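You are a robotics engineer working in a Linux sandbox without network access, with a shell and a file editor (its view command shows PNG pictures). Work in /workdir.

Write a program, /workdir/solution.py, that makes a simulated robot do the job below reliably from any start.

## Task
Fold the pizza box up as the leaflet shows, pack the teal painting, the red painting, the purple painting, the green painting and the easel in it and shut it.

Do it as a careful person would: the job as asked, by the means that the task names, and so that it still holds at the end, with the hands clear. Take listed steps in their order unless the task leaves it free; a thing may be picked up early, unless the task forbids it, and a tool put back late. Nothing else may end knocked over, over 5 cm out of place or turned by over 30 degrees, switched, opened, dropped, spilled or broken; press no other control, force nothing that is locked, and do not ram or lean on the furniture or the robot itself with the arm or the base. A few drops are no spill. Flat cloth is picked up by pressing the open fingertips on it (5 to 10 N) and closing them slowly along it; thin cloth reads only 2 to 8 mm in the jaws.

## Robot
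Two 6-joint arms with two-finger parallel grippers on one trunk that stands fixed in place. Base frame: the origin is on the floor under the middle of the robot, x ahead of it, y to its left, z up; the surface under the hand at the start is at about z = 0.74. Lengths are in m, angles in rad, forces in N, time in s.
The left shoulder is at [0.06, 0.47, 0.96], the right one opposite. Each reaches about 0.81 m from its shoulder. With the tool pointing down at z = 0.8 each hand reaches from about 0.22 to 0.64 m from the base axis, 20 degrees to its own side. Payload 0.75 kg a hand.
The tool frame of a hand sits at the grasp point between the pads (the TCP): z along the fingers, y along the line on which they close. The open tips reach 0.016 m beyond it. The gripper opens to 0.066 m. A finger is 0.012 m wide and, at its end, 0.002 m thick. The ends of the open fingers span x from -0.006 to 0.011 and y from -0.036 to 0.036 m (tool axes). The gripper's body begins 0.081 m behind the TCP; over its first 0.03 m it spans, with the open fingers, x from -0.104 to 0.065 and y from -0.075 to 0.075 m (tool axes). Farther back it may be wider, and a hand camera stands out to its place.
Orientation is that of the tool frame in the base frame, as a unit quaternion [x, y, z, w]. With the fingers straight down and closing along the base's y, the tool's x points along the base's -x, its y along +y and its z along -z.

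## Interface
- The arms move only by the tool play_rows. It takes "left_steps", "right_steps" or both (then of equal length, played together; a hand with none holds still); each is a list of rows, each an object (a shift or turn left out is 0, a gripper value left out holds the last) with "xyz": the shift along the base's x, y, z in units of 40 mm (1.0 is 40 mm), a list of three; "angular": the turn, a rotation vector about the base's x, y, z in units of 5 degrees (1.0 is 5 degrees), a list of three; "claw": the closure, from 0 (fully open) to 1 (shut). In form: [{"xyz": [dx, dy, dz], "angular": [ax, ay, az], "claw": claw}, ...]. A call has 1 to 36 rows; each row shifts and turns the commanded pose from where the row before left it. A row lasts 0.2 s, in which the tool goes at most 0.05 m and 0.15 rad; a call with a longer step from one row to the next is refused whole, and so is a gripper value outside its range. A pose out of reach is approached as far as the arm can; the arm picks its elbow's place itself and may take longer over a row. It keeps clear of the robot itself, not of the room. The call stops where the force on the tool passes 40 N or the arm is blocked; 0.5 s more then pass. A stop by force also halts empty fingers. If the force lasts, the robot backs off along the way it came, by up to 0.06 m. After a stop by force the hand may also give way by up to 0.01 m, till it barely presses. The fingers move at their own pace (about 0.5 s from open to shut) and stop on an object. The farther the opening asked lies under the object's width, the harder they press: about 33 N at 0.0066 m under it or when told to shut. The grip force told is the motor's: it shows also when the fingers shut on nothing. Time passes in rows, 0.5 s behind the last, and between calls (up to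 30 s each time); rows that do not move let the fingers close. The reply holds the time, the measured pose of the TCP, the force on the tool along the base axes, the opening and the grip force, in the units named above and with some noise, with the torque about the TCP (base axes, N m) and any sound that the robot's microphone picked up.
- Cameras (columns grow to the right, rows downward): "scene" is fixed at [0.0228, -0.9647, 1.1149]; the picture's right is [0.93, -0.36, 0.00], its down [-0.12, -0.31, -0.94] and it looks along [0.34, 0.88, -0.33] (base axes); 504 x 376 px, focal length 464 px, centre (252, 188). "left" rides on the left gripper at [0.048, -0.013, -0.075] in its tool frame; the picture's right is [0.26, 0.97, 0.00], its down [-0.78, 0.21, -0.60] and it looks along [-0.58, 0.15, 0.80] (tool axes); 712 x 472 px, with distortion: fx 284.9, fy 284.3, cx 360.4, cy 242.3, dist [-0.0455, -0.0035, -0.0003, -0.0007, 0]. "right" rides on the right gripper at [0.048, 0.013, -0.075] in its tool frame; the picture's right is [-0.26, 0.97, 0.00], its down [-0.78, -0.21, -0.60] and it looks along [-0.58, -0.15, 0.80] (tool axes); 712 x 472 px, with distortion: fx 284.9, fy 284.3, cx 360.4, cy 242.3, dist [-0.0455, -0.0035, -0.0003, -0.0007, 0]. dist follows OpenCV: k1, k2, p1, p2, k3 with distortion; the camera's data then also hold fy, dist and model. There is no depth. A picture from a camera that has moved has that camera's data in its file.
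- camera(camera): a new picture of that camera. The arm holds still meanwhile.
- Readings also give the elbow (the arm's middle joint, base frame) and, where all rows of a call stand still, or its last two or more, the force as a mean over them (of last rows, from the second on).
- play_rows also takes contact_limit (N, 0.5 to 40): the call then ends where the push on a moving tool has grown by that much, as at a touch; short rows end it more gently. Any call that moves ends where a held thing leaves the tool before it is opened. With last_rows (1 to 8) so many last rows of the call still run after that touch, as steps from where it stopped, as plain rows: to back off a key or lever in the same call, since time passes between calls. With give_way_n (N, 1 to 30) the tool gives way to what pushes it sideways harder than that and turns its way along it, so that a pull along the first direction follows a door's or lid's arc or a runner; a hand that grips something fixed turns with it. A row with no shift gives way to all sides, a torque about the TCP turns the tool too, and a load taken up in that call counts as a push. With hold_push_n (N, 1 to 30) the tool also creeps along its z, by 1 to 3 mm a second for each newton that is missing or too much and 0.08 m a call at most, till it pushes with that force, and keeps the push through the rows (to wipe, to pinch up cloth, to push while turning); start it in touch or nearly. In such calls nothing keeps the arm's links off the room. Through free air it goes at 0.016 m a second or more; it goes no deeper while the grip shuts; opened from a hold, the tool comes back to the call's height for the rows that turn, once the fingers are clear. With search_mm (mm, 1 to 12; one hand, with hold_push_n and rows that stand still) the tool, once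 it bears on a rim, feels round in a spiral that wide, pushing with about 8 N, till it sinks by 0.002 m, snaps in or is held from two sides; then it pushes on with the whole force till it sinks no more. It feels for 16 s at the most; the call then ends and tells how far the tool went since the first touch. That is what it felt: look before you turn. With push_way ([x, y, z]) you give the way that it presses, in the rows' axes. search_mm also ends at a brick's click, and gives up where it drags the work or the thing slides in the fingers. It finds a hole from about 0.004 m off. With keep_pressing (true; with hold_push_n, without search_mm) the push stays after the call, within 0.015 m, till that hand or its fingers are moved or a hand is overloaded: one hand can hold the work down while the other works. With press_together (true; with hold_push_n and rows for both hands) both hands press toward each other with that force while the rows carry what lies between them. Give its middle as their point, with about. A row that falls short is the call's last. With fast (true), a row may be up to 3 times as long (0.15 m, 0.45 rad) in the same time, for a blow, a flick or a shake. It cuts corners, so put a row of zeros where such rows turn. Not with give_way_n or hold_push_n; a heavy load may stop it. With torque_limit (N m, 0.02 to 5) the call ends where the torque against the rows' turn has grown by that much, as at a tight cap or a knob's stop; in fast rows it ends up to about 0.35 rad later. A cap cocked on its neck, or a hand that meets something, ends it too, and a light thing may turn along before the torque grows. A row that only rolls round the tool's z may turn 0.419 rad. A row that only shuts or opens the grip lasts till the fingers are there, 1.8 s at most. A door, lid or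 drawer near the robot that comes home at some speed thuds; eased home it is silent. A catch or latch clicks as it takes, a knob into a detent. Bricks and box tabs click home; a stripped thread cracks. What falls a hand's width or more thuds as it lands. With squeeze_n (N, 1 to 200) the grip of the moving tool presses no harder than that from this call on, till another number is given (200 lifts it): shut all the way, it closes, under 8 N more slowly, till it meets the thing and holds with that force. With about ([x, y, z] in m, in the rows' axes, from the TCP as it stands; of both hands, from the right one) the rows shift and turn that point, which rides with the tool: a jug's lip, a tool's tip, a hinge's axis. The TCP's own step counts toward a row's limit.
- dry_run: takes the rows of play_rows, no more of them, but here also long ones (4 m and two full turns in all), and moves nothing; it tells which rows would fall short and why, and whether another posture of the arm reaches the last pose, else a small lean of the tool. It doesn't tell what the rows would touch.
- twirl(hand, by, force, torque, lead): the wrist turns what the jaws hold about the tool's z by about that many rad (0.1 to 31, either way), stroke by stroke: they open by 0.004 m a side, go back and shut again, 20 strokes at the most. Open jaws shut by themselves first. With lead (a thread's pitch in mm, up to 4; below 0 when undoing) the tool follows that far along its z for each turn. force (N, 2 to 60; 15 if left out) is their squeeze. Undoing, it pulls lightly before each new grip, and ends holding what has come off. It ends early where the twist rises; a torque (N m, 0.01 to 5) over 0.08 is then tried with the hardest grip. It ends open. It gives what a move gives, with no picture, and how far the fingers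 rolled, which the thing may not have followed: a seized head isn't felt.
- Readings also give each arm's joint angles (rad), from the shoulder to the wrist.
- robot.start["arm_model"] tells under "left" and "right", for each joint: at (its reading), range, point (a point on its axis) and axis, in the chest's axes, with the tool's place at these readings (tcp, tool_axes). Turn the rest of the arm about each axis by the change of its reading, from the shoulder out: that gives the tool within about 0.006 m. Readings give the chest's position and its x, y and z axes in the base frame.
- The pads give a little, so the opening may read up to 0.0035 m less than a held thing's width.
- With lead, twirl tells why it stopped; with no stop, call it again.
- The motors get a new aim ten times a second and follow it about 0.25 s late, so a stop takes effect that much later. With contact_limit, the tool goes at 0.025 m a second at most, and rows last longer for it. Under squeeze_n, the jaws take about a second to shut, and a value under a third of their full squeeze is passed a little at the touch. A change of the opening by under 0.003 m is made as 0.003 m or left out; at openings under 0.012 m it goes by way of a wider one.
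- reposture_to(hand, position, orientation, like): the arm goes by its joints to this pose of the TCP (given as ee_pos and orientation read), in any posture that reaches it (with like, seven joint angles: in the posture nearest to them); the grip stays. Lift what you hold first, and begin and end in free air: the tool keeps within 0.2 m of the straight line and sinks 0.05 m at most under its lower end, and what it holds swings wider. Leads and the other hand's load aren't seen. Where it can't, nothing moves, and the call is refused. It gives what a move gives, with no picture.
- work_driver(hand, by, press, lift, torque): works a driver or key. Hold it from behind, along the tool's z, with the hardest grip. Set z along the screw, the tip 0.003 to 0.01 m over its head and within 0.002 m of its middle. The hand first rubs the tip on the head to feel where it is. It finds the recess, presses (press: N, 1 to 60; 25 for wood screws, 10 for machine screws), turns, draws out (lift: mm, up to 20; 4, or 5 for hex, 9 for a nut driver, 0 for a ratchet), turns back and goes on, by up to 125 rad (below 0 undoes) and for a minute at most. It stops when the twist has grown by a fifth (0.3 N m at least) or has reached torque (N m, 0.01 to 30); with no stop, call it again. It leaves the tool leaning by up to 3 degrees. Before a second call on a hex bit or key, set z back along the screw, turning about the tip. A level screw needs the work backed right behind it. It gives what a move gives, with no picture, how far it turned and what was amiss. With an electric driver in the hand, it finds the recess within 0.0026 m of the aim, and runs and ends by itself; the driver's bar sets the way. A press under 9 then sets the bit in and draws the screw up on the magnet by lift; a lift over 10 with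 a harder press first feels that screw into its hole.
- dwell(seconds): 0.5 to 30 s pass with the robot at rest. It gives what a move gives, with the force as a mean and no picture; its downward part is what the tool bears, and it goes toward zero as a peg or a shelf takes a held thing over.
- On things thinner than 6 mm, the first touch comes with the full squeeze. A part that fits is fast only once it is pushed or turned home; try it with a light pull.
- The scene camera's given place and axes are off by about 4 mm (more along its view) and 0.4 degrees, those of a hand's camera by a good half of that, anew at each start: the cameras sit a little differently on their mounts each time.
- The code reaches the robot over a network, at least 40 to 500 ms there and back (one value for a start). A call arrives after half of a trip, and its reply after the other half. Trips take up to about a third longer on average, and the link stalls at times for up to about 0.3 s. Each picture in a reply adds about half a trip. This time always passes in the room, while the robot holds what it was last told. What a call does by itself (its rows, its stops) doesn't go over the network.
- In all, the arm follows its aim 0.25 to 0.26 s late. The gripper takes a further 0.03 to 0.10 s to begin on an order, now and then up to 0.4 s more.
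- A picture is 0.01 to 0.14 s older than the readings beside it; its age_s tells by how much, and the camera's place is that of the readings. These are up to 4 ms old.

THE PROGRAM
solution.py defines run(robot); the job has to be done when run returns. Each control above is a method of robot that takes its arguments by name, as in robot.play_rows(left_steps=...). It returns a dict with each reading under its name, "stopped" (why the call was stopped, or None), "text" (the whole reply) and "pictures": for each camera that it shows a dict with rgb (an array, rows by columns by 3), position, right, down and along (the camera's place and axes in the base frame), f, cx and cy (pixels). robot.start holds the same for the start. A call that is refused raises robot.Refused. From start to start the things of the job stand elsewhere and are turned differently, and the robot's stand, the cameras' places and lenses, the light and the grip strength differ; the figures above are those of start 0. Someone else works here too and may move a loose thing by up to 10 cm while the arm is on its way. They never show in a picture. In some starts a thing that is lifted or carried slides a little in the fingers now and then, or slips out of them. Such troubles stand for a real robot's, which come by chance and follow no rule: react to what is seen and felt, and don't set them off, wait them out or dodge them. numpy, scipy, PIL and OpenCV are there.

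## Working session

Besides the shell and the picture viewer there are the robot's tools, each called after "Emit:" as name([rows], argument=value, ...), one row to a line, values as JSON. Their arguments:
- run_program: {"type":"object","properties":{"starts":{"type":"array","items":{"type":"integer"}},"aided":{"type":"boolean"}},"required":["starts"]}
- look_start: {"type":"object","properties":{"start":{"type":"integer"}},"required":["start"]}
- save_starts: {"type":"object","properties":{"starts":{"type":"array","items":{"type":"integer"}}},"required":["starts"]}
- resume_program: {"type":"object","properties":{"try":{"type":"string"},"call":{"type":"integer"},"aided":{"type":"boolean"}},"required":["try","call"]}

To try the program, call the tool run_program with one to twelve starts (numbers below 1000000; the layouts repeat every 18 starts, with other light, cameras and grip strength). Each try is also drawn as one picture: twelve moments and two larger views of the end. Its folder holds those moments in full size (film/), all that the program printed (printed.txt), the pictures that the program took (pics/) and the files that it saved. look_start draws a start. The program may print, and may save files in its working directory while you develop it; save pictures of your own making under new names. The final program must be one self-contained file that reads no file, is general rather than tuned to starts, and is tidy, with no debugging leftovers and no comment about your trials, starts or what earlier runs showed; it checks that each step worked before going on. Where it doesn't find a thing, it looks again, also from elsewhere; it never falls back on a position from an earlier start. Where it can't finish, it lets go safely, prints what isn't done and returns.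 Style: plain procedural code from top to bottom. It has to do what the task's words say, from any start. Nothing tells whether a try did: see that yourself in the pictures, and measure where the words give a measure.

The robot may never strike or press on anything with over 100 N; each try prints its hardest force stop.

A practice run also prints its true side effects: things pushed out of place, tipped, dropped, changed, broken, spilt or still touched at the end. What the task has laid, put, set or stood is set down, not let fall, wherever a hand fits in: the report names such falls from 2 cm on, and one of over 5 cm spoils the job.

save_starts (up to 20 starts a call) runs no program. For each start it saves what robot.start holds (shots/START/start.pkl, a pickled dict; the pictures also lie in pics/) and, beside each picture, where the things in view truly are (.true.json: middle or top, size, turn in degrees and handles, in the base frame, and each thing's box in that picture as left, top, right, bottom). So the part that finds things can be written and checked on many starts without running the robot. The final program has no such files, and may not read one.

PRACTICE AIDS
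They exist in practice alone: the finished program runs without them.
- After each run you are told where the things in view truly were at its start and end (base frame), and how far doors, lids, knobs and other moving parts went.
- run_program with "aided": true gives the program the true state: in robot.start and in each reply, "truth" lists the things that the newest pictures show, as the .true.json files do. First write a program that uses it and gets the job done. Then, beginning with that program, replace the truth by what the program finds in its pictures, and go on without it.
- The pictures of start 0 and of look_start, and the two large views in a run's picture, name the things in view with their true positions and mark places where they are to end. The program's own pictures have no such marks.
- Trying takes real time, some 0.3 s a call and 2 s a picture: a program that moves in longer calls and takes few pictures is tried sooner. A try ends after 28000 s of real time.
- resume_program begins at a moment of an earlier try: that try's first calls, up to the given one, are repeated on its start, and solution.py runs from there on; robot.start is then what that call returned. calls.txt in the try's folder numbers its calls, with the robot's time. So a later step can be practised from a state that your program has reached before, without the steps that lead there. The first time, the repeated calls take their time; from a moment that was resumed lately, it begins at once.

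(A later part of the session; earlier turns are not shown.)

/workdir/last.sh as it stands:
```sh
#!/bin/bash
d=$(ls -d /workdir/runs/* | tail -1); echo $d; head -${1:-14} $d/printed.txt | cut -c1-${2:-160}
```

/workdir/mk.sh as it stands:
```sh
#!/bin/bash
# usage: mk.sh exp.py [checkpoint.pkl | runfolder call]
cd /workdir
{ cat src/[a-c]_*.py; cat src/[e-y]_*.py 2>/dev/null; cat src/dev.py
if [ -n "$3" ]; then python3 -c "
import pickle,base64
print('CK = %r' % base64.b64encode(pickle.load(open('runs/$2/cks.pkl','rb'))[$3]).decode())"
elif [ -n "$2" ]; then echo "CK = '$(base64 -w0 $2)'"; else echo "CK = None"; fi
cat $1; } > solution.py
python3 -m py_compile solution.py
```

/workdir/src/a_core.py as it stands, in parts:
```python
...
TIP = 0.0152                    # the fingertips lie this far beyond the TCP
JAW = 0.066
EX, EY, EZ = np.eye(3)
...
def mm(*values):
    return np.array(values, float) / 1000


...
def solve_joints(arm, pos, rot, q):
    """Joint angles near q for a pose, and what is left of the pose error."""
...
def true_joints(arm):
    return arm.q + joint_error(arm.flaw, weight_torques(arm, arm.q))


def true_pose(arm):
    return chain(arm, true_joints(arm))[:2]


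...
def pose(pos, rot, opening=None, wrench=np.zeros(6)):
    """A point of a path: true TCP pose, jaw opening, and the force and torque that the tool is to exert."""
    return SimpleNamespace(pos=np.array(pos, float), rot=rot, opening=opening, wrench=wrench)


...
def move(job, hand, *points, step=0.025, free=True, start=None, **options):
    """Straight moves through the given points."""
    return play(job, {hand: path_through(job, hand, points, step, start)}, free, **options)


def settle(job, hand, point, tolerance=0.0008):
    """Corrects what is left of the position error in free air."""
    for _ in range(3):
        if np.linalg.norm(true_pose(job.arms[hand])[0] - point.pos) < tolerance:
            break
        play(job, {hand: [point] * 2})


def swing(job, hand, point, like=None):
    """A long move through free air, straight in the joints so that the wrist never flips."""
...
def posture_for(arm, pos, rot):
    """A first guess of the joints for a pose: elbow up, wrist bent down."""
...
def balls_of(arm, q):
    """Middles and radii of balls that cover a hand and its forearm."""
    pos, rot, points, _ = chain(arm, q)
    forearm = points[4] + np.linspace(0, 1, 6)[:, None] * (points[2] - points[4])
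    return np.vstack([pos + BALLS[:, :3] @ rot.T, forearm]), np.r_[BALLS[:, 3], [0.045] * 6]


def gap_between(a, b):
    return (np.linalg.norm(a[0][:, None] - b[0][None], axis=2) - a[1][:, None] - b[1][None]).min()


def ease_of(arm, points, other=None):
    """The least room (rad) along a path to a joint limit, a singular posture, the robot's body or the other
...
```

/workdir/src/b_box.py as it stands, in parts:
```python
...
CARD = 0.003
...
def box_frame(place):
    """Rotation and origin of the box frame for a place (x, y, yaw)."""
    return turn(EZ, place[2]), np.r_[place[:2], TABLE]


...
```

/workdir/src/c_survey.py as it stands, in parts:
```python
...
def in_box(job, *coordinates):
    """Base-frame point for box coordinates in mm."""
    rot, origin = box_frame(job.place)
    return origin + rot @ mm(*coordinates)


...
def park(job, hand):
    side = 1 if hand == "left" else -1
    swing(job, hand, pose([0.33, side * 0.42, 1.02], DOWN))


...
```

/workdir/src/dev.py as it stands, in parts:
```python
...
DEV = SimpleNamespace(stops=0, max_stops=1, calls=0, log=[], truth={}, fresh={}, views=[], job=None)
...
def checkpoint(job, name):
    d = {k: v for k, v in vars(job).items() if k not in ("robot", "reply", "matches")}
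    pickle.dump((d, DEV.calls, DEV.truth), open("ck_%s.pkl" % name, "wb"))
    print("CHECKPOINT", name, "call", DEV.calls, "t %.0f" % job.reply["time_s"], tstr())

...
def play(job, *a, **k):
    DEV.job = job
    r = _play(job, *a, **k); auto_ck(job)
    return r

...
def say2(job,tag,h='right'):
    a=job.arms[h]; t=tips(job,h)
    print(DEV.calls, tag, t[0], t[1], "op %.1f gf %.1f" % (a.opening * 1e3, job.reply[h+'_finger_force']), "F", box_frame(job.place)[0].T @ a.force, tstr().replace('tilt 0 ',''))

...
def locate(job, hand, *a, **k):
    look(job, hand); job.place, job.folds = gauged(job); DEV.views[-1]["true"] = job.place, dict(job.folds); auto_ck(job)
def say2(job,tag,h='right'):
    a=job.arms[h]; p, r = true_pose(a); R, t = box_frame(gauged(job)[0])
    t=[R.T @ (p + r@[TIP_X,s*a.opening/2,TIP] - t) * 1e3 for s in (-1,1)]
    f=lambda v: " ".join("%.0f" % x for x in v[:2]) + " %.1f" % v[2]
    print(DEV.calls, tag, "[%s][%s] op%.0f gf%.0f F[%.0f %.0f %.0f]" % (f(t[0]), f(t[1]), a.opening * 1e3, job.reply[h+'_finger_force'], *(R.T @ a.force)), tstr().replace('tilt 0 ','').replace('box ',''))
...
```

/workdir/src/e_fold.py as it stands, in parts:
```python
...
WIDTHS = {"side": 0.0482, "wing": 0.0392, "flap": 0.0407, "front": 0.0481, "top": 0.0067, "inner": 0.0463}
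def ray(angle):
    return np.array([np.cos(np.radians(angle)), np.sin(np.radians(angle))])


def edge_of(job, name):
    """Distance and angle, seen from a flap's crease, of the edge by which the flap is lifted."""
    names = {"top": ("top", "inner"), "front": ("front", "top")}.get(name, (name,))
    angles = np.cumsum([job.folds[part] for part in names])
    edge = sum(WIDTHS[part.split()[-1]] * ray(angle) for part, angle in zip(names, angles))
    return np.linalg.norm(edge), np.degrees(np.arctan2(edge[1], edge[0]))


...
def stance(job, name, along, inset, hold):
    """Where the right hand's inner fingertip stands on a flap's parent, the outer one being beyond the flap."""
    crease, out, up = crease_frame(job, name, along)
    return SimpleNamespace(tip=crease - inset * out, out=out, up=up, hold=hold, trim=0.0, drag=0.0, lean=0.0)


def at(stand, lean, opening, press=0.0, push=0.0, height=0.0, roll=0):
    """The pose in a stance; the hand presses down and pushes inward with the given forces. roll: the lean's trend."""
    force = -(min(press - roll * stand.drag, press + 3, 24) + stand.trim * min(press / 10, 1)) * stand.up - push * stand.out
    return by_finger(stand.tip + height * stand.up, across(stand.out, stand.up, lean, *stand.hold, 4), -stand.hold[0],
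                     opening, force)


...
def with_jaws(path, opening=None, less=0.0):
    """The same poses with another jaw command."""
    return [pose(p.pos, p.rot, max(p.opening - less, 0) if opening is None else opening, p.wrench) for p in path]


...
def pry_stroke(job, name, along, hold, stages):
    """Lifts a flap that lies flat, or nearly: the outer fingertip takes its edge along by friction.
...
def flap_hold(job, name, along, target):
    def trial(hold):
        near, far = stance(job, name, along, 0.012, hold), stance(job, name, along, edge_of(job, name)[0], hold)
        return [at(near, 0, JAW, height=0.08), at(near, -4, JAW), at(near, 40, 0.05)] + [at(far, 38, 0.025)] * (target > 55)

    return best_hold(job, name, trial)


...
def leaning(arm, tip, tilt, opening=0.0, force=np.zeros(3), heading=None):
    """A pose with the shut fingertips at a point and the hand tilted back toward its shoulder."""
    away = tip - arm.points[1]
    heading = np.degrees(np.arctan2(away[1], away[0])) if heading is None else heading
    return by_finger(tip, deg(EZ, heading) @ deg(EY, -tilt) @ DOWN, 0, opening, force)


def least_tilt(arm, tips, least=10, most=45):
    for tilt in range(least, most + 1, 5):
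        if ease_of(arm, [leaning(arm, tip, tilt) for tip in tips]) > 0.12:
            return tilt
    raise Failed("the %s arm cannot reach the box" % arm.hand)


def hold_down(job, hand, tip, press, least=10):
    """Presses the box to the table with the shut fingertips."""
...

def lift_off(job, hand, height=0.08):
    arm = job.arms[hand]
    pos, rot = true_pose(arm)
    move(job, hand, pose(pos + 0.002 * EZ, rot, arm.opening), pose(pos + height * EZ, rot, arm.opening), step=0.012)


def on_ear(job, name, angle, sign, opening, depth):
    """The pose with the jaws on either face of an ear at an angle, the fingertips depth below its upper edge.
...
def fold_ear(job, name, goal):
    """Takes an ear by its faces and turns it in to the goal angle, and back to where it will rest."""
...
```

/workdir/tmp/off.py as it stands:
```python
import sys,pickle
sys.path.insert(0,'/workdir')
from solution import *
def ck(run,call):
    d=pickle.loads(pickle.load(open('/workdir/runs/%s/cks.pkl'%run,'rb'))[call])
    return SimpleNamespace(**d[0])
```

```bash
cd /workdir && cat > tmp/t2.py <<'EOF'
from off import *
job=ck('051_start16',318); R,L=job.arms['right'],job.arms['left']
for place in ([0.411,-0.24,0.05],[0.38,-0.28,0.05],[0.37,-0.24,0.2]):
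  job.place=np.array(place); print(place)
  rb={}
  for name in ('far front ear','near front ear'):
    for sign in (1,-1):
        bs=[]
        for a,d in [(0,-0.04),(83,-0.04)]+[(a,0.016) for a in np.linspace(0,145,8)]:
            p=on_ear(job,name,a,sign,0,d); bs.append(balls_of(R,solve_joints(R,p.pos,p.rot,posture_for(R,p.pos,p.rot))[0]))
        rb[name,sign]=np.vstack([b[0] for b in bs]),np.concatenate([b[1] for b in bs])
  for X in (-70,0,40,75):
    for tilt in (25,35,45):
      row=''
      for head in (None,-75,-90,-105):
        p=leaning(L,in_box(job,X,180,3),tilt,heading=head); q=solve_joints(L,p.pos,p.rot,posture_for(L,p.pos,p.rot))[0]; e=ease_of(L,[p])
        row+=' | %5.2f '%e+' '.join('%3.0f'%(1e3*gap_between(balls_of(L,q),b)) for b in rb.values())
      print('%3d %d'%(X,tilt),row)
EOF
cd tmp && python3 t2.py
```

```text
[0.411, -0.24, 0.05]
-70 25  |  0.35  -4  41 -48 -30 |  0.35   0  45 -49 -32 |  0.32   6  34 -48 -35 |  0.28  13  20 -46 -35
-70 35  |  0.09  17  62 -46 -22 |  0.15  16  62 -46 -21 |  0.33  15  48 -46 -21 |  0.31  15  30 -47 -20
-70 45  | -0.08  41  85 -44  -9 |  0.05  38  81 -38  -5 |  0.28  33  62 -41  -1 |  0.31  26  43 -47   1
  0 25  |  0.25 -40  -9 -43 -20 |  0.23 -43  -7 -47  -6 |  0.19 -47  -4 -46  -5 |  0.11 -47 -11 -41  -8
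  0 35  |  0.19 -37  11 -40  -6 |  0.29 -38  11 -39  10 |  0.25 -39  10 -39  10 |  0.17 -40   4 -38  10
  0 45  | -0.12 -12  34 -28   8 |  0.15 -16  30 -23  24 |  0.27 -20  26 -18  29 |  0.18 -24  21 -15  32
 40 25  |  0.16 -47 -25  -9  -8 |  0.13 -56 -22 -19  11 |  0.06 -57 -22 -25  23 | -1.05 -38 -28  -8  23
 40 35  |  0.26 -41  -7  -9   3 |  0.22 -39  -6  -8  23 |  0.16 -39  -6  -7  39 |  0.03 -39  -7  -7  39
 40 45  | -0.06 -29  13  -7  13 |  0.22 -34  11   4  37 |  0.19 -40   8  11  54 |  0.07 -46   4  18  60
 75 25  |  0.05 -46 -34  13  11 | -1.01 -46 -44  15  25 | -1.09 -42 -33  -1  42 | -1.05 -35 -27  33  73
 75 35  |  0.18 -46 -24  18  15 |  0.13 -45 -24  19  40 |  0.04 -45 -25  20  58 | -1.13 -33 -15  26  71
 75 45  |  0.01 -51  -1  21  24 |  0.19 -42  -1  32  53 |  0.10 -38  -5  38  73 | -1.06 -45 -14  50  83
[0.38, -0.28, 0.05]
-70 25  |  0.28  -3  43 -49 -30 |  0.28   0  45 -49 -32 |  0.25   6  34 -48 -35 |  0.20  13  20 -46 -35
-70 35  |  0.16  16  62 -46 -22 |  0.18  16  62 -46 -21 |  0.32  15  48 -46 -21 |  0.26  15  30 -47 -20
-70 45  | -0.15  40  83 -42  -8 | -0.02  38  81 -38  -5 |  0.22  33  62 -41  -1 |  0.27  26  43 -47   1
  0 25  |  0.17 -39  -8 -45 -17 |  0.16 -43  -7 -47  -6 |  0.11 -47  -4 -46  -5 |  0.02 -47 -11 -41  -7
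  0 35  |  0.25 -38  11 -40  -3 |  0.25 -38  11 -39  10 |  0.20 -39  10 -39  11 |  0.11 -40   4 -38  12
  0 45  | -0.06 -13  33 -27  13 |  0.10 -16  30 -23  23 |  0.24 -20  26 -18  28 |  0.14 -24  21 -15  32
 40 25  |  0.07 -49 -24 -11  -6 |  0.05 -56 -22 -19   9 | -1.03 -41 -21 -19  16 | -1.16 -23  18  11  50
 40 35  |  0.20 -40  -7  -9   5 |  0.17 -39  -6  -8  23 |  0.11 -39  -6  -7  39 | -1.02 -51 -11  -4  46
 40 45  | -0.00 -28  14  -5  17 |  0.18 -34  11   4  37 |  0.16 -40   8  11  56 |  0.03 -46   4  18  62
 75 25  | -1.05 -42 -31 -17   8 | -1.10 -35 -32  -9  24 | -1.17 -33  -9  37  78 | -1.20 -30 -17  21  62
 75 35  |  0.12 -46 -24  18  20 |  0.08 -45 -24  19  40 | -1.01 -41 -31  21  54 | -1.18 -28   8  41  89
 75 45  |  0.06 -50  -1  23  28 |  0.16 -42  -1  32  52 |  0.07 -38  -5  38  72 | -1.08 -41 -25  44  81
[0.37, -0.24, 0.2]
-70 25  | -0.12   1  46 -49 -33 | -0.10   4  41 -49 -34 |  0.05  10  26 -47 -35 |  0.25  14  13 -44 -34
-70 35  | -0.24  16  62 -46 -21 | -0.19  16  55 -46 -21 |  0.05  15  38 -47 -21 |  0.33  14  21 -47 -20
-70 45  | -0.36  37  78 -37  -4 | -0.27  35  70 -39  -3 |  0.05  29  51 -44   1 |  0.38  22  32 -49   1
  0 25  |  0.35 -42  -7 -47  -9 |  0.35 -46  -5 -47  -4 |  0.32 -47  -6 -43  -7 |  0.27 -44 -18 -39  -8
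  0 35  |  0.09 -38  11 -39   6 |  0.15 -39  11 -39  11 |  0.33 -39  10 -38  11 |  0.31 -40  -3 -38  11
  0 45  | -0.09 -15  31 -24  22 |  0.05 -18  28 -20  26 |  0.28 -22  24 -16  30 |  0.31 -27  12 -13  33
 40 25  |  0.31 -53 -22 -15   2 |  0.30 -58 -22 -22  18 |  0.27 -54 -21 -28  20 |  0.21 -48 -20 -33  16
 40 35  |  0.12 -40  -6  -8  16 |  0.22 -39  -6  -7  33 |  0.32 -39  -7  -7  39 |  0.25 -41  -9  -7  39
 40 45  | -0.12 -31  13   0  28 |  0.10 -37   9   8  48 |  0.33 -43   6  15  59 |  0.25 -49   1  21  63
 75 25  |  0.27 -41 -34  18  20 |  0.25 -46 -35  12  37 |  0.21 -49 -34   5  50 |  0.14 -51 -31  -0  45
 75 35  |  0.16 -46 -24  19  28 |  0.29 -45 -24  20  50 |  0.27 -45 -25  20  66 |  0.19 -45 -26  21  66
 75 45  | -0.14 -46   0  27  39 |  0.16 -38  -3  36  64 |  0.29 -42  -7  41  83 |  0.19 -50 -11  46  89
```

```bash
cd /workdir && python3 - <<'EOF'
s=open('src/e_fold.py').read()
i=s.index('def least_tilt('); j=s.index('def lift_off(')
s=s[:i]+'''def hold_down(job, hand, tip, press, tilt, heading=None):
    """Presses the box to the table with the shut fingertips."""
    def point(height, force=0):
        return leaning(job.arms[hand], tip + height * EZ, tilt, force=-force * EZ, heading=heading)

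    swing(job, hand, point(0.08))
    move(job, hand, point(0.005), step=0.012)
    move(job, hand, point(0), point(0, press), step=0.004, free=False)
    say2(job, "hold tilt %d" % tilt, hand)


'''+s[j:]
open('src/e_fold.py','w').write(s)
EOF
cat > dev/x23.py <<'EOF'
def experiment(job):
    DEV.max_stops=3
    lift_off(job,'left'); hold_down(job,'left',in_box(job,45,182,3),15,35,np.degrees(job.place[2])-85)
    fold_ear(job,'near front ear',145)
    lift_off(job,'left'); park(job,'left')
    name='top'; hold=flap_hold(job,name,0,40)
    for i in range(3):
        swing(job, "right", at(stance(job, name, 0, 0.012, hold), 0, JAW, height=0.09))
        locate(job, "right", name)
        angle=edge_of(job,name)[1]; print('angle %.1f'%angle)
        if angle < 3: pry_stroke(job, name, 0, hold, ((0.5, 8), (7, 10), (16, 10), (25, 9), (34, 8)))
        elif angle < 11: pry_stroke(job, name, 0, hold, ((2, 7), (11, 8), (21, 8), (32, 7)))
        else: break
    checkpoint(job,'pried')
EOF
./mk.sh dev/x23.py 051_start16 318
```

```text
(no output)
```

Emit:
resume_program(try="051_start16", call=318, aided=true)

```text
start 16: the program ran to its end; ended at 1074 s after 4 calls; force stops 0; side effects: art box inner is still touched; picture: runs/052_start16/film.png
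truly, at the start (base frame, m): pizza box middle [0.383, -0.211, 0.741], turned -171.0 degrees; teal painting middle [0.462, 0.14, 0.757], turned -74.0 degrees; pizza box inside top [0.384, -0.213, 0.743], turned -171.0 degrees; red painting middle [0.487, 0.054, 0.757], turned -73.0 degrees; purple painting middle [0.553, 0.167, 0.757], turned -75.0 degrees; green painting middle [0.579, 0.081, 0.757], turned -72.0 degrees; easel middle [0.657, 0.151, 0.758], turned -74.0 degrees; pizza box front wall middle [0.366, -0.097, 0.741], turned to -0.0 degrees (shut 90.0, open 0.0); pizza box wall top middle [0.362, -0.07, 0.741], turned to -0.0 degrees (shut 90.0, open 0.0); pizza box left side middle [0.503, -0.193, 0.741], turned to 0.0 degrees (shut 90.0, open 0.0); pizza box right side middle [0.264, -0.23, 0.741], turned to 0.0 degrees (shut 90.0, open 0.0); pizza box inner wall middle [0.358, -0.043, 0.741], turned to 0.0 degrees (shut 90.0, open 0.0); pizza box back wall middle [0.401, -0.326, 0.741], turned to -0.0 degrees (shut 90.0, open 0.0); pizza box left front ear middle [0.485, -0.077, 0.741], turned to -0.0 degrees (shut 90.0, open 0.0); pizza box right front ear middle [0.246, -0.114, 0.741], turned to -0.0 degrees (shut 90.0, open 0.0); pizza box left back ear middle [0.52, -0.307, 0.741], turned to 0.0 degrees (shut 90.0, open 0.0)
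truly, at the end (base frame, m): pizza box middle [0.41, -0.238, 0.742], turned -177.0 degrees; teal painting middle [0.462, 0.14, 0.757], turned -74.0 degrees; pizza box inside top [0.41, -0.24, 0.743], turned -177.0 degrees; red painting middle [0.487, 0.054, 0.757], turned -73.0 degrees; purple painting middle [0.553, 0.167, 0.757], turned -75.0 degrees; green painting middle [0.579, 0.081, 0.757], turned -72.0 degrees; easel middle [0.657, 0.151, 0.758], turned -74.0 degrees; pizza box inner wall middle [0.4, -0.068, 0.741], turned to 0.1 degrees (shut 90.0, open 0.0); pizza box wall top middle [0.402, -0.095, 0.741], turned to -0.1 degrees (shut 90.0, open 0.0); pizza box right back ear middle [0.341, -0.333, 0.77], turned to 83.4 degrees (shut 90.0, open 0.0); pizza box front wall middle [0.403, -0.122, 0.742], turned to -0.0 degrees (shut 90.0, open 0.0); pizza box left front ear middle [0.475, -0.143, 0.769], turned to 83.1 degrees (shut 90.0, open 0.0); pizza box back wall middle [0.416, -0.354, 0.742], turned to 0.0 degrees (shut 90.0, open 0.0); pizza box right side middle [0.309, -0.243, 0.765], turned to 80.6 degrees (shut 90.0, open 0.0); pizza box left back ear middle [0.487, -0.325, 0.769], turned to 83.0 degrees (shut 90.0, open 0.0); pizza box right front ear middle [0.301, -0.126, 0.765], turned to -4.3 degrees (shut 90.0, open 0.0)
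truly, parts that move: pizza box front wall turns from 90 (shut) to 0 (open) degrees: -0 at the start, -2.1 to 0.3 on the way, -0 at the end; pizza box wall top turns from 90 (shut) to 0 (open) degrees: -0 at the start, -0.2 to 0.7 on the way, -0.1 at the end; pizza box left side turns from 90 (shut) to 0 (open) degrees: 0 at the start, 0 to 90.3 on the way, 82.5 at the end; pizza box right side turns from 90 (shut) to 0 (open) degrees: 0 at the start, 0 to 139.8 on the way, 80.6 at the end; pizza box inner wall turns from 90 (shut) to 0 (open) degrees: 0 at the start, 0 to 1.5 on the way, 0.1 at the end; pizza box back wall turns from 90 (shut) to 0 (open) degrees: -0 at the start, -0.7 to 0.1 on the way, 0 at the end; pizza box left front ear turns from 90 (shut) to 0 (open) degrees: -0 at the start, -4 to 144.6 on the way, 83.1 at the end; pizza box right front ear turns from 90 (shut) to 0 (open) degrees: -0 at the start, -13.5 to -0 on the way, -4.3 at the end
322 hold tilt 35 [50 174 7.4][50 174 7.4] op0 gf26 F[1 -1 17] 410 -238 y3 t0 | s82,81 fe83,-4 be83,84
FAILED the near front ear is out of reach
```

```bash
cd /workdir && cat > tmp/t2.py <<'EOF'
from off import *
job=ck('052_start16',322); R,L=job.arms['right'],job.arms['left']
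lb=balls_of(L,true_joints(L)); name='near front ear'
for sign in (1,-1):
    pts=[on_ear(job,name,-4,sign,0,-0.04)]+[on_ear(job,name,a,sign,0,0.016) for a in np.linspace(-4,145,5)]
    print(sign,ease_of(R,pts),ease_of(R,pts,lb))
    for p in pts:
        q=solve_joints(R,p.pos,p.rot,posture_for(R,p.pos,p.rot))[0]; print(np.degrees(q).round(),round(1e3*gap_between(balls_of(R,q),lb)))
EOF
cd tmp && python3 t2.py
```

```text
1 0.5 -0.014584736123497907
[ 55.  23. 101.  -0.  56. -41.] 50
[ 55.  30. 103.  -0.  47. -41.] 53
[ 52.  31. 100.  -0.  48.  -7.] 19
[ 49.  31. 102.   0.  48.  27.] 7
[ 47.  28. 106.   0.  46.  62.] 51
[ 46.  26. 111.   0.  43.  99.] 68
-1 -1.065802653830132 -1.065802653830132
[ 54.  22. 103.   0.  55. 138.] 54
[ 54.  29. 104.   0.  46. 138.] 58
[ 52.  30. 103.   0.  47. 173.] 35
[  49.   30.  103.   -0.   47. -152.] 48
[  48.   28.  107.   -0.   45. -116.] 52
[ 47.  26. 111.  -0.  43. -80.] 67
```

```bash
cd /workdir && sed -i "s/in_box(job,45,182,3),15,35,np.degrees(job.place\[2\])-85)/in_box(job,72,182,3),15,35,-72)/" dev/x23.py && ./mk.sh dev/x23.py 051_start16 318
```

```text
(no output)
```

Emit:
resume_program(try="051_start16", call=318, aided=true)

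```text
start 16: the program ran to its end; ended at 1186 s after 48 calls; force stops 0; side effects: none; picture: runs/053_start16/film.png
truly, at the start (base frame, m): pizza box middle [0.383, -0.211, 0.741], turned -171.0 degrees; teal painting middle [0.462, 0.14, 0.757], turned -74.0 degrees; pizza box inside top [0.384, -0.213, 0.743], turned -171.0 degrees; red painting middle [0.487, 0.054, 0.757], turned -73.0 degrees; purple painting middle [0.553, 0.167, 0.757], turned -75.0 degrees; green painting middle [0.579, 0.081, 0.757], turned -72.0 degrees; easel middle [0.657, 0.151, 0.758], turned -74.0 degrees; pizza box front wall middle [0.366, -0.097, 0.741], turned to -0.0 degrees (shut 90.0, open 0.0); pizza box wall top middle [0.362, -0.07, 0.741], turned to -0.0 degrees (shut 90.0, open 0.0); pizza box left side middle [0.503, -0.193, 0.741], turned to 0.0 degrees (shut 90.0, open 0.0); pizza box right side middle [0.264, -0.23, 0.741], turned to 0.0 degrees (shut 90.0, open 0.0); pizza box inner wall middle [0.358, -0.043, 0.741], turned to 0.0 degrees (shut 90.0, open 0.0); pizza box back wall middle [0.401, -0.326, 0.741], turned to -0.0 degrees (shut 90.0, open 0.0); pizza box left front ear middle [0.485, -0.077, 0.741], turned to -0.0 degrees (shut 90.0, open 0.0); pizza box right front ear middle [0.246, -0.114, 0.741], turned to -0.0 degrees (shut 90.0, open 0.0); pizza box left back ear middle [0.52, -0.307, 0.741], turned to 0.0 degrees (shut 90.0, open 0.0)
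truly, at the end (base frame, m): pizza box middle [0.408, -0.246, 0.742], turned -175.0 degrees; teal painting middle [0.462, 0.14, 0.757], turned -74.0 degrees; pizza box inside top [0.409, -0.247, 0.743], turned -175.0 degrees; red painting middle [0.487, 0.054, 0.757], turned -73.0 degrees; purple painting middle [0.553, 0.167, 0.757], turned -75.0 degrees; pizza box inner wall middle [0.394, -0.077, 0.75], turned to 0.8 degrees (shut 90.0, open 0.0); pizza box wall top middle [0.396, -0.103, 0.742], turned to 15.7 degrees (shut 90.0, open 0.0); pizza box front wall middle [0.399, -0.13, 0.742], turned to -0.0 degrees (shut 90.0, open 0.0); pizza box left front ear middle [0.471, -0.148, 0.769], turned to 83.0 degrees (shut 90.0, open 0.0); pizza box right front ear middle [0.329, -0.16, 0.77], turned to 83.0 degrees (shut 90.0, open 0.0); pizza box left side middle [0.508, -0.237, 0.765], turned to 82.4 degrees (shut 90.0, open 0.0); pizza box right side middle [0.308, -0.254, 0.765], turned to 80.8 degrees (shut 90.0, open 0.0); pizza box left back ear middle [0.489, -0.33, 0.769], turned to 82.9 degrees (shut 90.0, open 0.0); mini painting board middle [0.566, 0.124, 0.744], turned -74.0 degrees; pizza box right back ear middle [0.343, -0.343, 0.769], turned to 83.3 degrees (shut 90.0, open 0.0); pizza box back wall middle [0.418, -0.361, 0.742], turned to -0.0 degrees (shut 90.0, open 0.0)
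truly, parts that move: pizza box front wall turns from 90 (shut) to 0 (open) degrees: -0 at the start, -0.6 to -0 on the way, -0 at the end; pizza box wall top turns from 90 (shut) to 0 (open) degrees: -0 at the start, -0.1 to 37.2 on the way, 15.7 at the end; pizza box left side turns from 90 (shut) to 0 (open) degrees: 0 at the start, 0 to 82.5 on the way, 82.4 at the end; pizza box right side turns from 90 (shut) to 0 (open) degrees: 0 at the start, 0 to 89.7 on the way, 80.8 at the end; pizza box inner wall turns from 90 (shut) to 0 (open) degrees: 0 at the start, 0 to 14.7 on the way, 0.8 at the end; pizza box back wall turns from 90 (shut) to 0 (open) degrees: -0 at the start, -0 to 0.1 on the way, -0 at the end; pizza box left front ear turns from 90 (shut) to 0 (open) degrees: -0 at the start, -0 to 83.1 on the way, 83 at the end; pizza box right front ear turns from 90 (shut) to 0 (open) degrees: -0 at the start, -4.3 to 144.8 on the way, 83 at the end
322 hold tilt 35 [76 175 7.5][76 175 7.5] op0 gf26 F[7 -9 16] 410 -239 y3 t0 | s82,81 fe83,-4 be83,83
325 pinch 1 0.19 [-93 117 32.3][-101 117 32.3] op8 gf0 F[1 1 -5] 410 -239 y3 t0 | s82,83 fe83,6 be83,83
327 turned [-80 62 33.0][-78 63 33.0] op2 gf33 F[5 7 0] 410 -238 y3 t0 | s82,90 fe83,145 be83,83 F-1,-0,0
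329 off [-64 79 88.5][-67 103 88.4] op24 gf0 F[0 1 -6] 411 -239 y4 t0 | s82,81 fe83,83 be83,83
angle 0.2
338 down [1 132 3.1][1 197 -0.2] op66 gf0 F[6 4 9] 411 -238 y4 t0 | s82,81 fe83,83 be83,83
341 roll 0 [-1 136 2.5][0 191 2.4] op55 gf9 F[10 12 20] 411 -238 y4 t0 | s82,81 fe83,83 be83,83 F-0,2,2
342 roll 7 [-1 136 2.4][-0 190 8.3] op55 gf8 F[9 11 23] 411 -238 y4 t0 | s82,81 fe83,83 be83,83 F-0,5,5
343 roll 16 [-0 136 2.7][0 188 17.0] op54 gf9 F[9 11 24] 411 -238 y4 t0 | s82,81 fe83,83 be83,83 F-0,11,10
344 roll 25 [-0 136 2.8][-0 184 24.7] op53 gf7 F[10 10 22] 411 -238 y4 t0 | s82,81 fe83,83 be83,83 F-0,16,15
345 roll 34 [-0 136 2.8][0 180 31.7] op53 gf5 F[2 3 26] 411 -238 y4 t0 | s82,81 fe83,83 be83,83 F-0,25,15
348 up [-2 132 44.6][-0 196 57.0] op66 gf0 F[7 5 -5] 410 -241 y4 t0 | s82,81 fe83,83 be83,83 F-0,9,1
angle 10.2
355 down [-0 130 3.1][-0 195 -0.3] op65 gf0 F[3 3 8] 410 -241 y4 t0 | s82,81 fe83,83 be83,83 F-0,9,1
358 roll 2 [-3 131 2.3][-3 190 3.9] op58 gf6 F[9 12 18] 410 -241 y4 t0 | s82,81 fe83,83 be83,83 F-0,12,3
359 roll 11 [-2 131 2.6][-2 188 12.6] op58 gf6 F[11 12 21] 410 -241 y4 t0 | s82,81 fe83,83 be83,83 F-0,18,8
360 roll 21 [-3 131 2.7][-2 184 22.2] op57 gf6 F[7 7 25] 410 -241 y4 t0 | s82,81 fe83,83 be83,83 F-0,25,13
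361 roll 32 [-2 131 2.8][-2 178 31.2] op55 gf6 F[3 4 26] 410 -241 y4 t0 | s82,81 fe83,83 be83,83 F-0,37,14
364 up [-3 133 50.4][-3 198 62.5] op66 gf0 F[5 6 -5] 408 -246 y5 t0 | s82,81 fe83,83 be83,83 F-0,16,1
angle 16.4
CHECKPOINT pried call 366 t 1185 408 -246 y5 t0 | s82,81 fe83,83 be83,83 F-0,16,1
```

```bash
cd /workdir && cat > dev/x24.py <<'EOF'
def nudge(job, rot, along, point, way, force):
    """shut fingertips touch point (Y,z in m), pushing in direction way (deg)"""
    R = box_frame(job.place)[0]; n = R @ np.r_[0, ray(way)]
    lever = rot @ [0.004 + 0.006 * np.clip(n @ rot[:, 0] / 0.3, -1, 1), 0, TIP]
    return pose(in_box(job, along, *(1000 * point)) - lever, rot, 0.0, np.r_[force * n, np.cross(lever, force * n)])
def on_inner(front, top, inner, reach):
    a = np.cumsum([front, top, inner])
    return mm(91.5, 1.5) + WIDTHS["front"] * ray(a[0]) + WIDTHS["top"] * ray(a[1]) + reach * ray(a[2]) + CARD / 2 * ray(a[2] - 90)
def left_stroke(job):
    L, Rr = job.arms['left'], job.arms['right']; X=-60
    hold_down(job,'right',in_box(job,-35,-30,3),22,20)
    T0,I0=job.folds['top'],job.folds['inner']; T1,I1=T0*1.35+8,I0*1.3+7
    rot=leaning(L,in_box(job,X,90,0),40).rot
    def nose(f,t,i,depth): return on_inner(f,t,i,WIDTHS['inner'])-depth*ray(max(f+t+i,72))
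    edge=on_inner(0,T0,I0,WIDTHS['inner']); print(edge*1e3)
    lift=[nudge(job,rot,X,nose(0,T0+k*(T1-T0),I0+k*(I1-I0),0.004)-[0.001+0.001*k,0],180,2) for k in (0,0.33,0.66,1)]
    lift+=[nudge(job,rot,X,nose(f,T1,I1,np.interp(f,[0,20,70],[0.004,0.008,0.02]))-[np.interp(f,[0,60],[0.002,0]),0],max(f+T1+I1+90,162),3) for f in np.arange(3,91,3)]
    I2=I0*1.6+12
    over=[nudge(job,rot,X,on_inner(90,t,I2,0.026),min(90+t+I2+100,270),min(4+(t-T1)/2,9)) for t in np.r_[np.arange(T1,90,4),90]]
    over+=[nudge(job,rot,X,on_inner(90,90,i,0.026),270,11) for i in np.linspace(I2,max(I2,20),3)]
    start=[nudge(job,rot,X,np.array([edge[0]+d,z]),180,0) for d,z in ((0.03,0.07),(0.012,0.02),(0.006,max(edge[1]-0.004,0.009)))]
    print(ease_of(L,start+lift+over,balls_of(Rr,Rr.q)),ease_of(L,start+lift+over))
    swing(job,'left',start[0]); move(job,'left',*start[1:],step=0.012); settle(job,'left',start[-1]); say2(job,'start','left')
    for part in (lift[:6],lift[6:12],lift[12:20],lift[20:28],lift[28:],over[:5],over[5:10],over[10:]):
        play(job,{'left':part},free=False); say2(job,'p','left')
def straddle(job,X,hold,psi,lean,gap,press,height=0.0,reach=0.036):
    P=on_inner(90,90,psi-180,reach); stand=stance(job,'front',X,0,hold); stand.tip=in_box(job,X,*(1000*P))
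    d=mm(93,50)-P; up=d@ray(lean+90)
    return at(stand,lean,max(d@ray(lean)-0.087*max(up,0),d[0]/ray(lean)[0])+gap,press,height=height)
def right_finish(job):
    L, Rr = job.arms['left'], job.arms['right']; X=45
    lift_off(job,'right',0.09); say2(job,'anchor off','left')
    lb=balls_of(L,true_joints(L))
    opts=[(ease_of(Rr,[straddle(job,X,(s,p),190,-3,0.012,0,0.04),straddle(job,X,(s,p),215,3,0.003,0),straddle(job,X,(s,p),270,10,0,0)],lb),s,p) for s in (1,-1) for p in (0,-10,10)]; print(opts)
    hold=max(opts)[1:]
    move(job,'right',straddle(job,X,hold,190,-3,0.012,0,0.04)); move(job,'right',straddle(job,X,hold,190,-3,0.012,0,0.008),step=0.012); say2(job,'above')
    play(job,{'right':[straddle(job,X,hold,p,np.interp(p,[190,225],[-3,10]),np.interp(p,[190,210],[0.012,0.0]),min(p-185,8)) for p in np.r_[np.arange(190,216,3),215,215]]},free=False,squeeze_n=25); say2(job,'215')
    pos,rot=true_pose(L); move(job,'left',pose(pos+0.01*EZ,rot,0),pose(pos+0.02*EZ-0.06*rot[:,2],rot,0),step=0.012); say2(job,'left off')
    for a,b in ((215,235),(235,250),(250,262),(262,271)):
        play(job,{'right':[straddle(job,X,hold,p,np.interp(p,[190,225],[-3,10]),-0.002,8) for p in np.r_[np.arange(a,b,3),b,b]]},free=False); say2(job,'%d'%b)
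    play(job,{'right':with_jaws([straddle(job,X,hold,270,10,0,8)]*5,0)},free=False,squeeze_n=200); say2(job,'shut')
    checkpoint(job,'shut')
def experiment(job):
    DEV.max_stops=1
    left_stroke(job); right_finish(job)
EOF
./mk.sh dev/x24.py 053_start16 366
```

```text
(no output)
```

Emit:
resume_program(try="053_start16", call=366, aided=true)

```text
start 16: the program ran to its end; ended at 1244 s after 26 calls; force stops 0; side effects: art box front is still touched; art box inner is still touched; picture: runs/054_start16/film.png
truly, at the start (base frame, m): pizza box middle [0.383, -0.211, 0.741], turned -171.0 degrees; teal painting middle [0.462, 0.14, 0.757], turned -74.0 degrees; pizza box inside top [0.384, -0.213, 0.743], turned -171.0 degrees; red painting middle [0.487, 0.054, 0.757], turned -73.0 degrees; purple painting middle [0.553, 0.167, 0.757], turned -75.0 degrees; green painting middle [0.579, 0.081, 0.757], turned -72.0 degrees; easel middle [0.657, 0.151, 0.758], turned -74.0 degrees; pizza box front wall middle [0.366, -0.097, 0.741], turned to -0.0 degrees (shut 90.0, open 0.0); pizza box wall top middle [0.362, -0.07, 0.741], turned to -0.0 degrees (shut 90.0, open 0.0); pizza box left side middle [0.503, -0.193, 0.741], turned to 0.0 degrees (shut 90.0, open 0.0); pizza box right side middle [0.264, -0.23, 0.741], turned to 0.0 degrees (shut 90.0, open 0.0); pizza box inner wall middle [0.358, -0.043, 0.741], turned to 0.0 degrees (shut 90.0, open 0.0); pizza box back wall middle [0.401, -0.326, 0.741], turned to -0.0 degrees (shut 90.0, open 0.0); pizza box left front ear middle [0.485, -0.077, 0.741], turned to -0.0 degrees (shut 90.0, open 0.0); pizza box right front ear middle [0.246, -0.114, 0.741], turned to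 -0.0 degrees (shut 90.0, open 0.0); pizza box left back ear middle [0.52, -0.307, 0.741], turned to 0.0 degrees (shut 90.0, open 0.0)
truly, at the end (base frame, m): pizza box middle [0.406, -0.243, 0.741], turned 177.0 degrees; teal painting middle [0.462, 0.14, 0.757], turned -74.0 degrees; pizza box inside top [0.406, -0.245, 0.743], turned 177.0 degrees; red painting middle [0.487, 0.054, 0.757], turned -73.0 degrees; purple painting middle [0.553, 0.167, 0.757], turned -75.0 degrees; green painting middle [0.579, 0.081, 0.757], turned -72.0 degrees; easel middle [0.657, 0.151, 0.758], turned -74.0 degrees; pizza box left front ear middle [0.479, -0.16, 0.766], turned to 90.0 degrees (shut 90.0, open 0.0); pizza box inner wall middle [0.411, -0.159, 0.768], turned to 106.3 degrees (shut 90.0, open 0.0); pizza box front wall middle [0.411, -0.152, 0.766], turned to 90.5 degrees (shut 90.0, open 0.0); pizza box wall top middle [0.411, -0.156, 0.79], turned to 73.9 degrees (shut 90.0, open 0.0); pizza box left side middle [0.502, -0.249, 0.766], turned to 88.8 degrees (shut 90.0, open 0.0); pizza box right side middle [0.309, -0.238, 0.766], turned to 88.7 degrees (shut 90.0, open 0.0); pizza box left back ear middle [0.47, -0.339, 0.766], turned to 82.4 degrees (shut 90.0, open 0.0); pizza box right back ear middle [0.33, -0.331, 0.766], turned to 82.8 degrees (shut 90.0, open 0.0); pizza box back wall middle [0.399, -0.359, 0.742], turned to 0.0 degrees (shut 90.0, open 0.0)
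truly, parts that move: pizza box front wall turns from 90 (shut) to 0 (open) degrees: -0 at the start, -0.6 to 92.7 on the way, 90.5 at the end; pizza box wall top turns from 90 (shut) to 0 (open) degrees: -0 at the start, -0.1 to 94.2 on the way, 73.9 at the end; pizza box left side turns from 90 (shut) to 0 (open) degrees: 0 at the start, 0 to 89.8 on the way, 88.8 at the end; pizza box right side turns from 90 (shut) to 0 (open) degrees: 0 at the start, 0 to 89.9 on the way, 88.7 at the end; pizza box inner wall turns from 90 (shut) to 0 (open) degrees: 0 at the start, 0 to 109.8 on the way, 106.3 at the end; pizza box back wall turns from 90 (shut) to 0 (open) degrees: -0 at the start, -0 to 0.1 on the way, 0 at the end; pizza box left front ear turns from 90 (shut) to 0 (open) degrees: -0 at the start, -0 to 107.5 on the way, 90 at the end; pizza box right front ear turns from 90 (shut) to 0 (open) degrees: -0 at the start, -4.3 to 144.8 on the way, 90 at the end
369 hold tilt 20 [-32 -29 3.3][-32 -29 3.3] op0 gf26 F[3 1 21] 408 -246 y5 t0 | s82,81 fe83,83 be83,83 F0,16,1
[190.9  15. ]
-0.08057211493906927 -0.08057211493906927
374 start [-62 202 5.9][-62 202 5.9] op0 gf26 F[2 -5 -6] 408 -246 y5 t0 | s82,81 fe83,83 be83,83 F0,16,1
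375 p [-60 183 34.3][-60 183 34.3] op0 gf26 F[0 3 -2] 409 -250 y4 t0 | s82,81 fe83,83 be83,83 F0,36,11
376 p [-59 165 57.1][-59 165 57.1] op0 gf26 F[-3 9 -1] 409 -250 y4 t0 | s82,81 fe83,83 be83,83 F17,39,11
377 p [-56 136 78.7][-56 136 78.7] op0 gf25 F[-5 13 2] 409 -250 y4 t0 | s82,81 fe83,83 be83,83 F43,37,10
378 p [-57 106 80.6][-57 106 80.6] op0 gf26 F[-4 14 2] 409 -250 y4 t0 | s82,80 fe83,84 be83,83 F67,33,8
379 p [-58 81 78.1][-58 81 78.1] op0 gf25 F[-5 16 3] 409 -250 y4 t0 | s81,80 fe83,89 be83,83 F86,32,7
380 p [-58 67 71.3][-58 67 71.3] op0 gf26 F[-5 14 7] 409 -250 y4 t0 | s81,80 fe83,102 be83,83 F92,43,9
381 p [-58 63 63.9][-58 63 63.9] op0 gf26 F[-7 18 13] 409 -250 y4 t0 | s81,81 fe83,106 be83,83 F93,56,14
382 p [-56 60 60.2][-56 60 60.2] op0 gf26 F[-3 9 21] 409 -250 y4 t0 | s82,82 fe83,107 be83,83 F92,53,31
383 anchor off [-57 60 58.7][-57 60 58.7] op0 gf25 F[-4 8 19] 409 -250 y4 t0 | s82,84 fe107,107 be83,83 F92,55,35
[(np.float64(0.04472465220880073), 1, 0), (np.float64(-0.06887494563265445), 1, -10), (np.float64(0.11306369267600203), 1, 10), (np.float64(-0.36603110748778783), -1, 0), (np.float64(-0.14610573855917108), -1, -10), (np.float64(-0.447751593739505), -1, 10)]
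385 above [39 55 54.4][42 112 51.5] op56 gf0 F[1 1 3] 409 -250 y4 t0 | s85,85 fe108,107 be83,83 F92,59,35
386 215 [33 54 23.3][30 93 27.1] op39 gf2 F[8 9 2] 402 -235 y-4 t0 | s88,88 fe93,93 be82,83 F91,82,54
387 left off [33 54 22.9][30 93 26.8] op39 gf3 F[5 5 1] 400 -235 y-5 t0 | s89,89 fe93,93 be82,83 F90,83,53
388 235 [33 66 17.6][31 95 22.4] op29 gf2 F[1 1 5] 403 -243 y-4 t0 | s90,90 fe90,90 be82,83 F89,94,60
389 250 [33 69 17.7][31 93 21.7] op25 gf14 F[-9 -9 12] 404 -242 y-4 t0 | s90,90 fe91,91 be82,83 F90,94,63
390 262 [33 71 17.8][31 93 21.4] op22 gf19 F[-5 -6 15] 404 -242 y-4 t0 | s90,90 fe90,90 be82,83 F90,84,78
391 271 [32 82 17.6][32 93 19.6] op12 gf14 F[-4 -6 14] 405 -243 y-4 t0 | s89,89 fe90,90 be82,83 F90,69,110
392 shut [32 83 17.0][32 93 18.6] op10 gf31 F[-4 -5 14] 406 -243 y-3 t0 | s89,89 fe90,90 be82,83 F90,74,106
CHECKPOINT shut call 392 t 1244 406 -243 y-3 t0 | s89,89 fe90,90 be82,83 F90,74,106
```

```bash
cd /workdir && ./last.sh 8
```

```text
/workdir/runs/054_start16
369 hold tilt 20 [-32 -29 3.3][-32 -29 3.3] op0 gf26 F[3 1 21] 408 -246 y5 t0 | s82,81 fe83,83 be83,83 F0,16,1
[190.9  15. ]
-0.08057211493906927 -0.08057211493906927
374 start [-62 202 5.9][-62 202 5.9] op0 gf26 F[2 -5 -6] 408 -246 y5 t0 | s82,81 fe83,83 be83,83 F0,16,1
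375 p [-60 183 34.3][-60 183 34.3] op0 gf26 F[0 3 -2] 409 -250 y4 t0 | s82,81 fe83,83 be83,83 F0,36,11
376 p [-59 165 57.1][-59 165 57.1] op0 gf26 F[-3 9 -1] 409 -250 y4 t0 | s82,81 fe83,83 be83,83 F17,39,11
377 p [-56 136 78.7][-56 136 78.7] op0 gf25 F[-5 13 2] 409 -250 y4 t0 | s82,81 fe83,83 be83,83 F43,37,10
378 p [-57 106 80.6][-57 106 80.6] op0 gf26 F[-4 14 2] 409 -250 y4 t0 | s82,80 fe83,84 be83,83 F67,33,8
```

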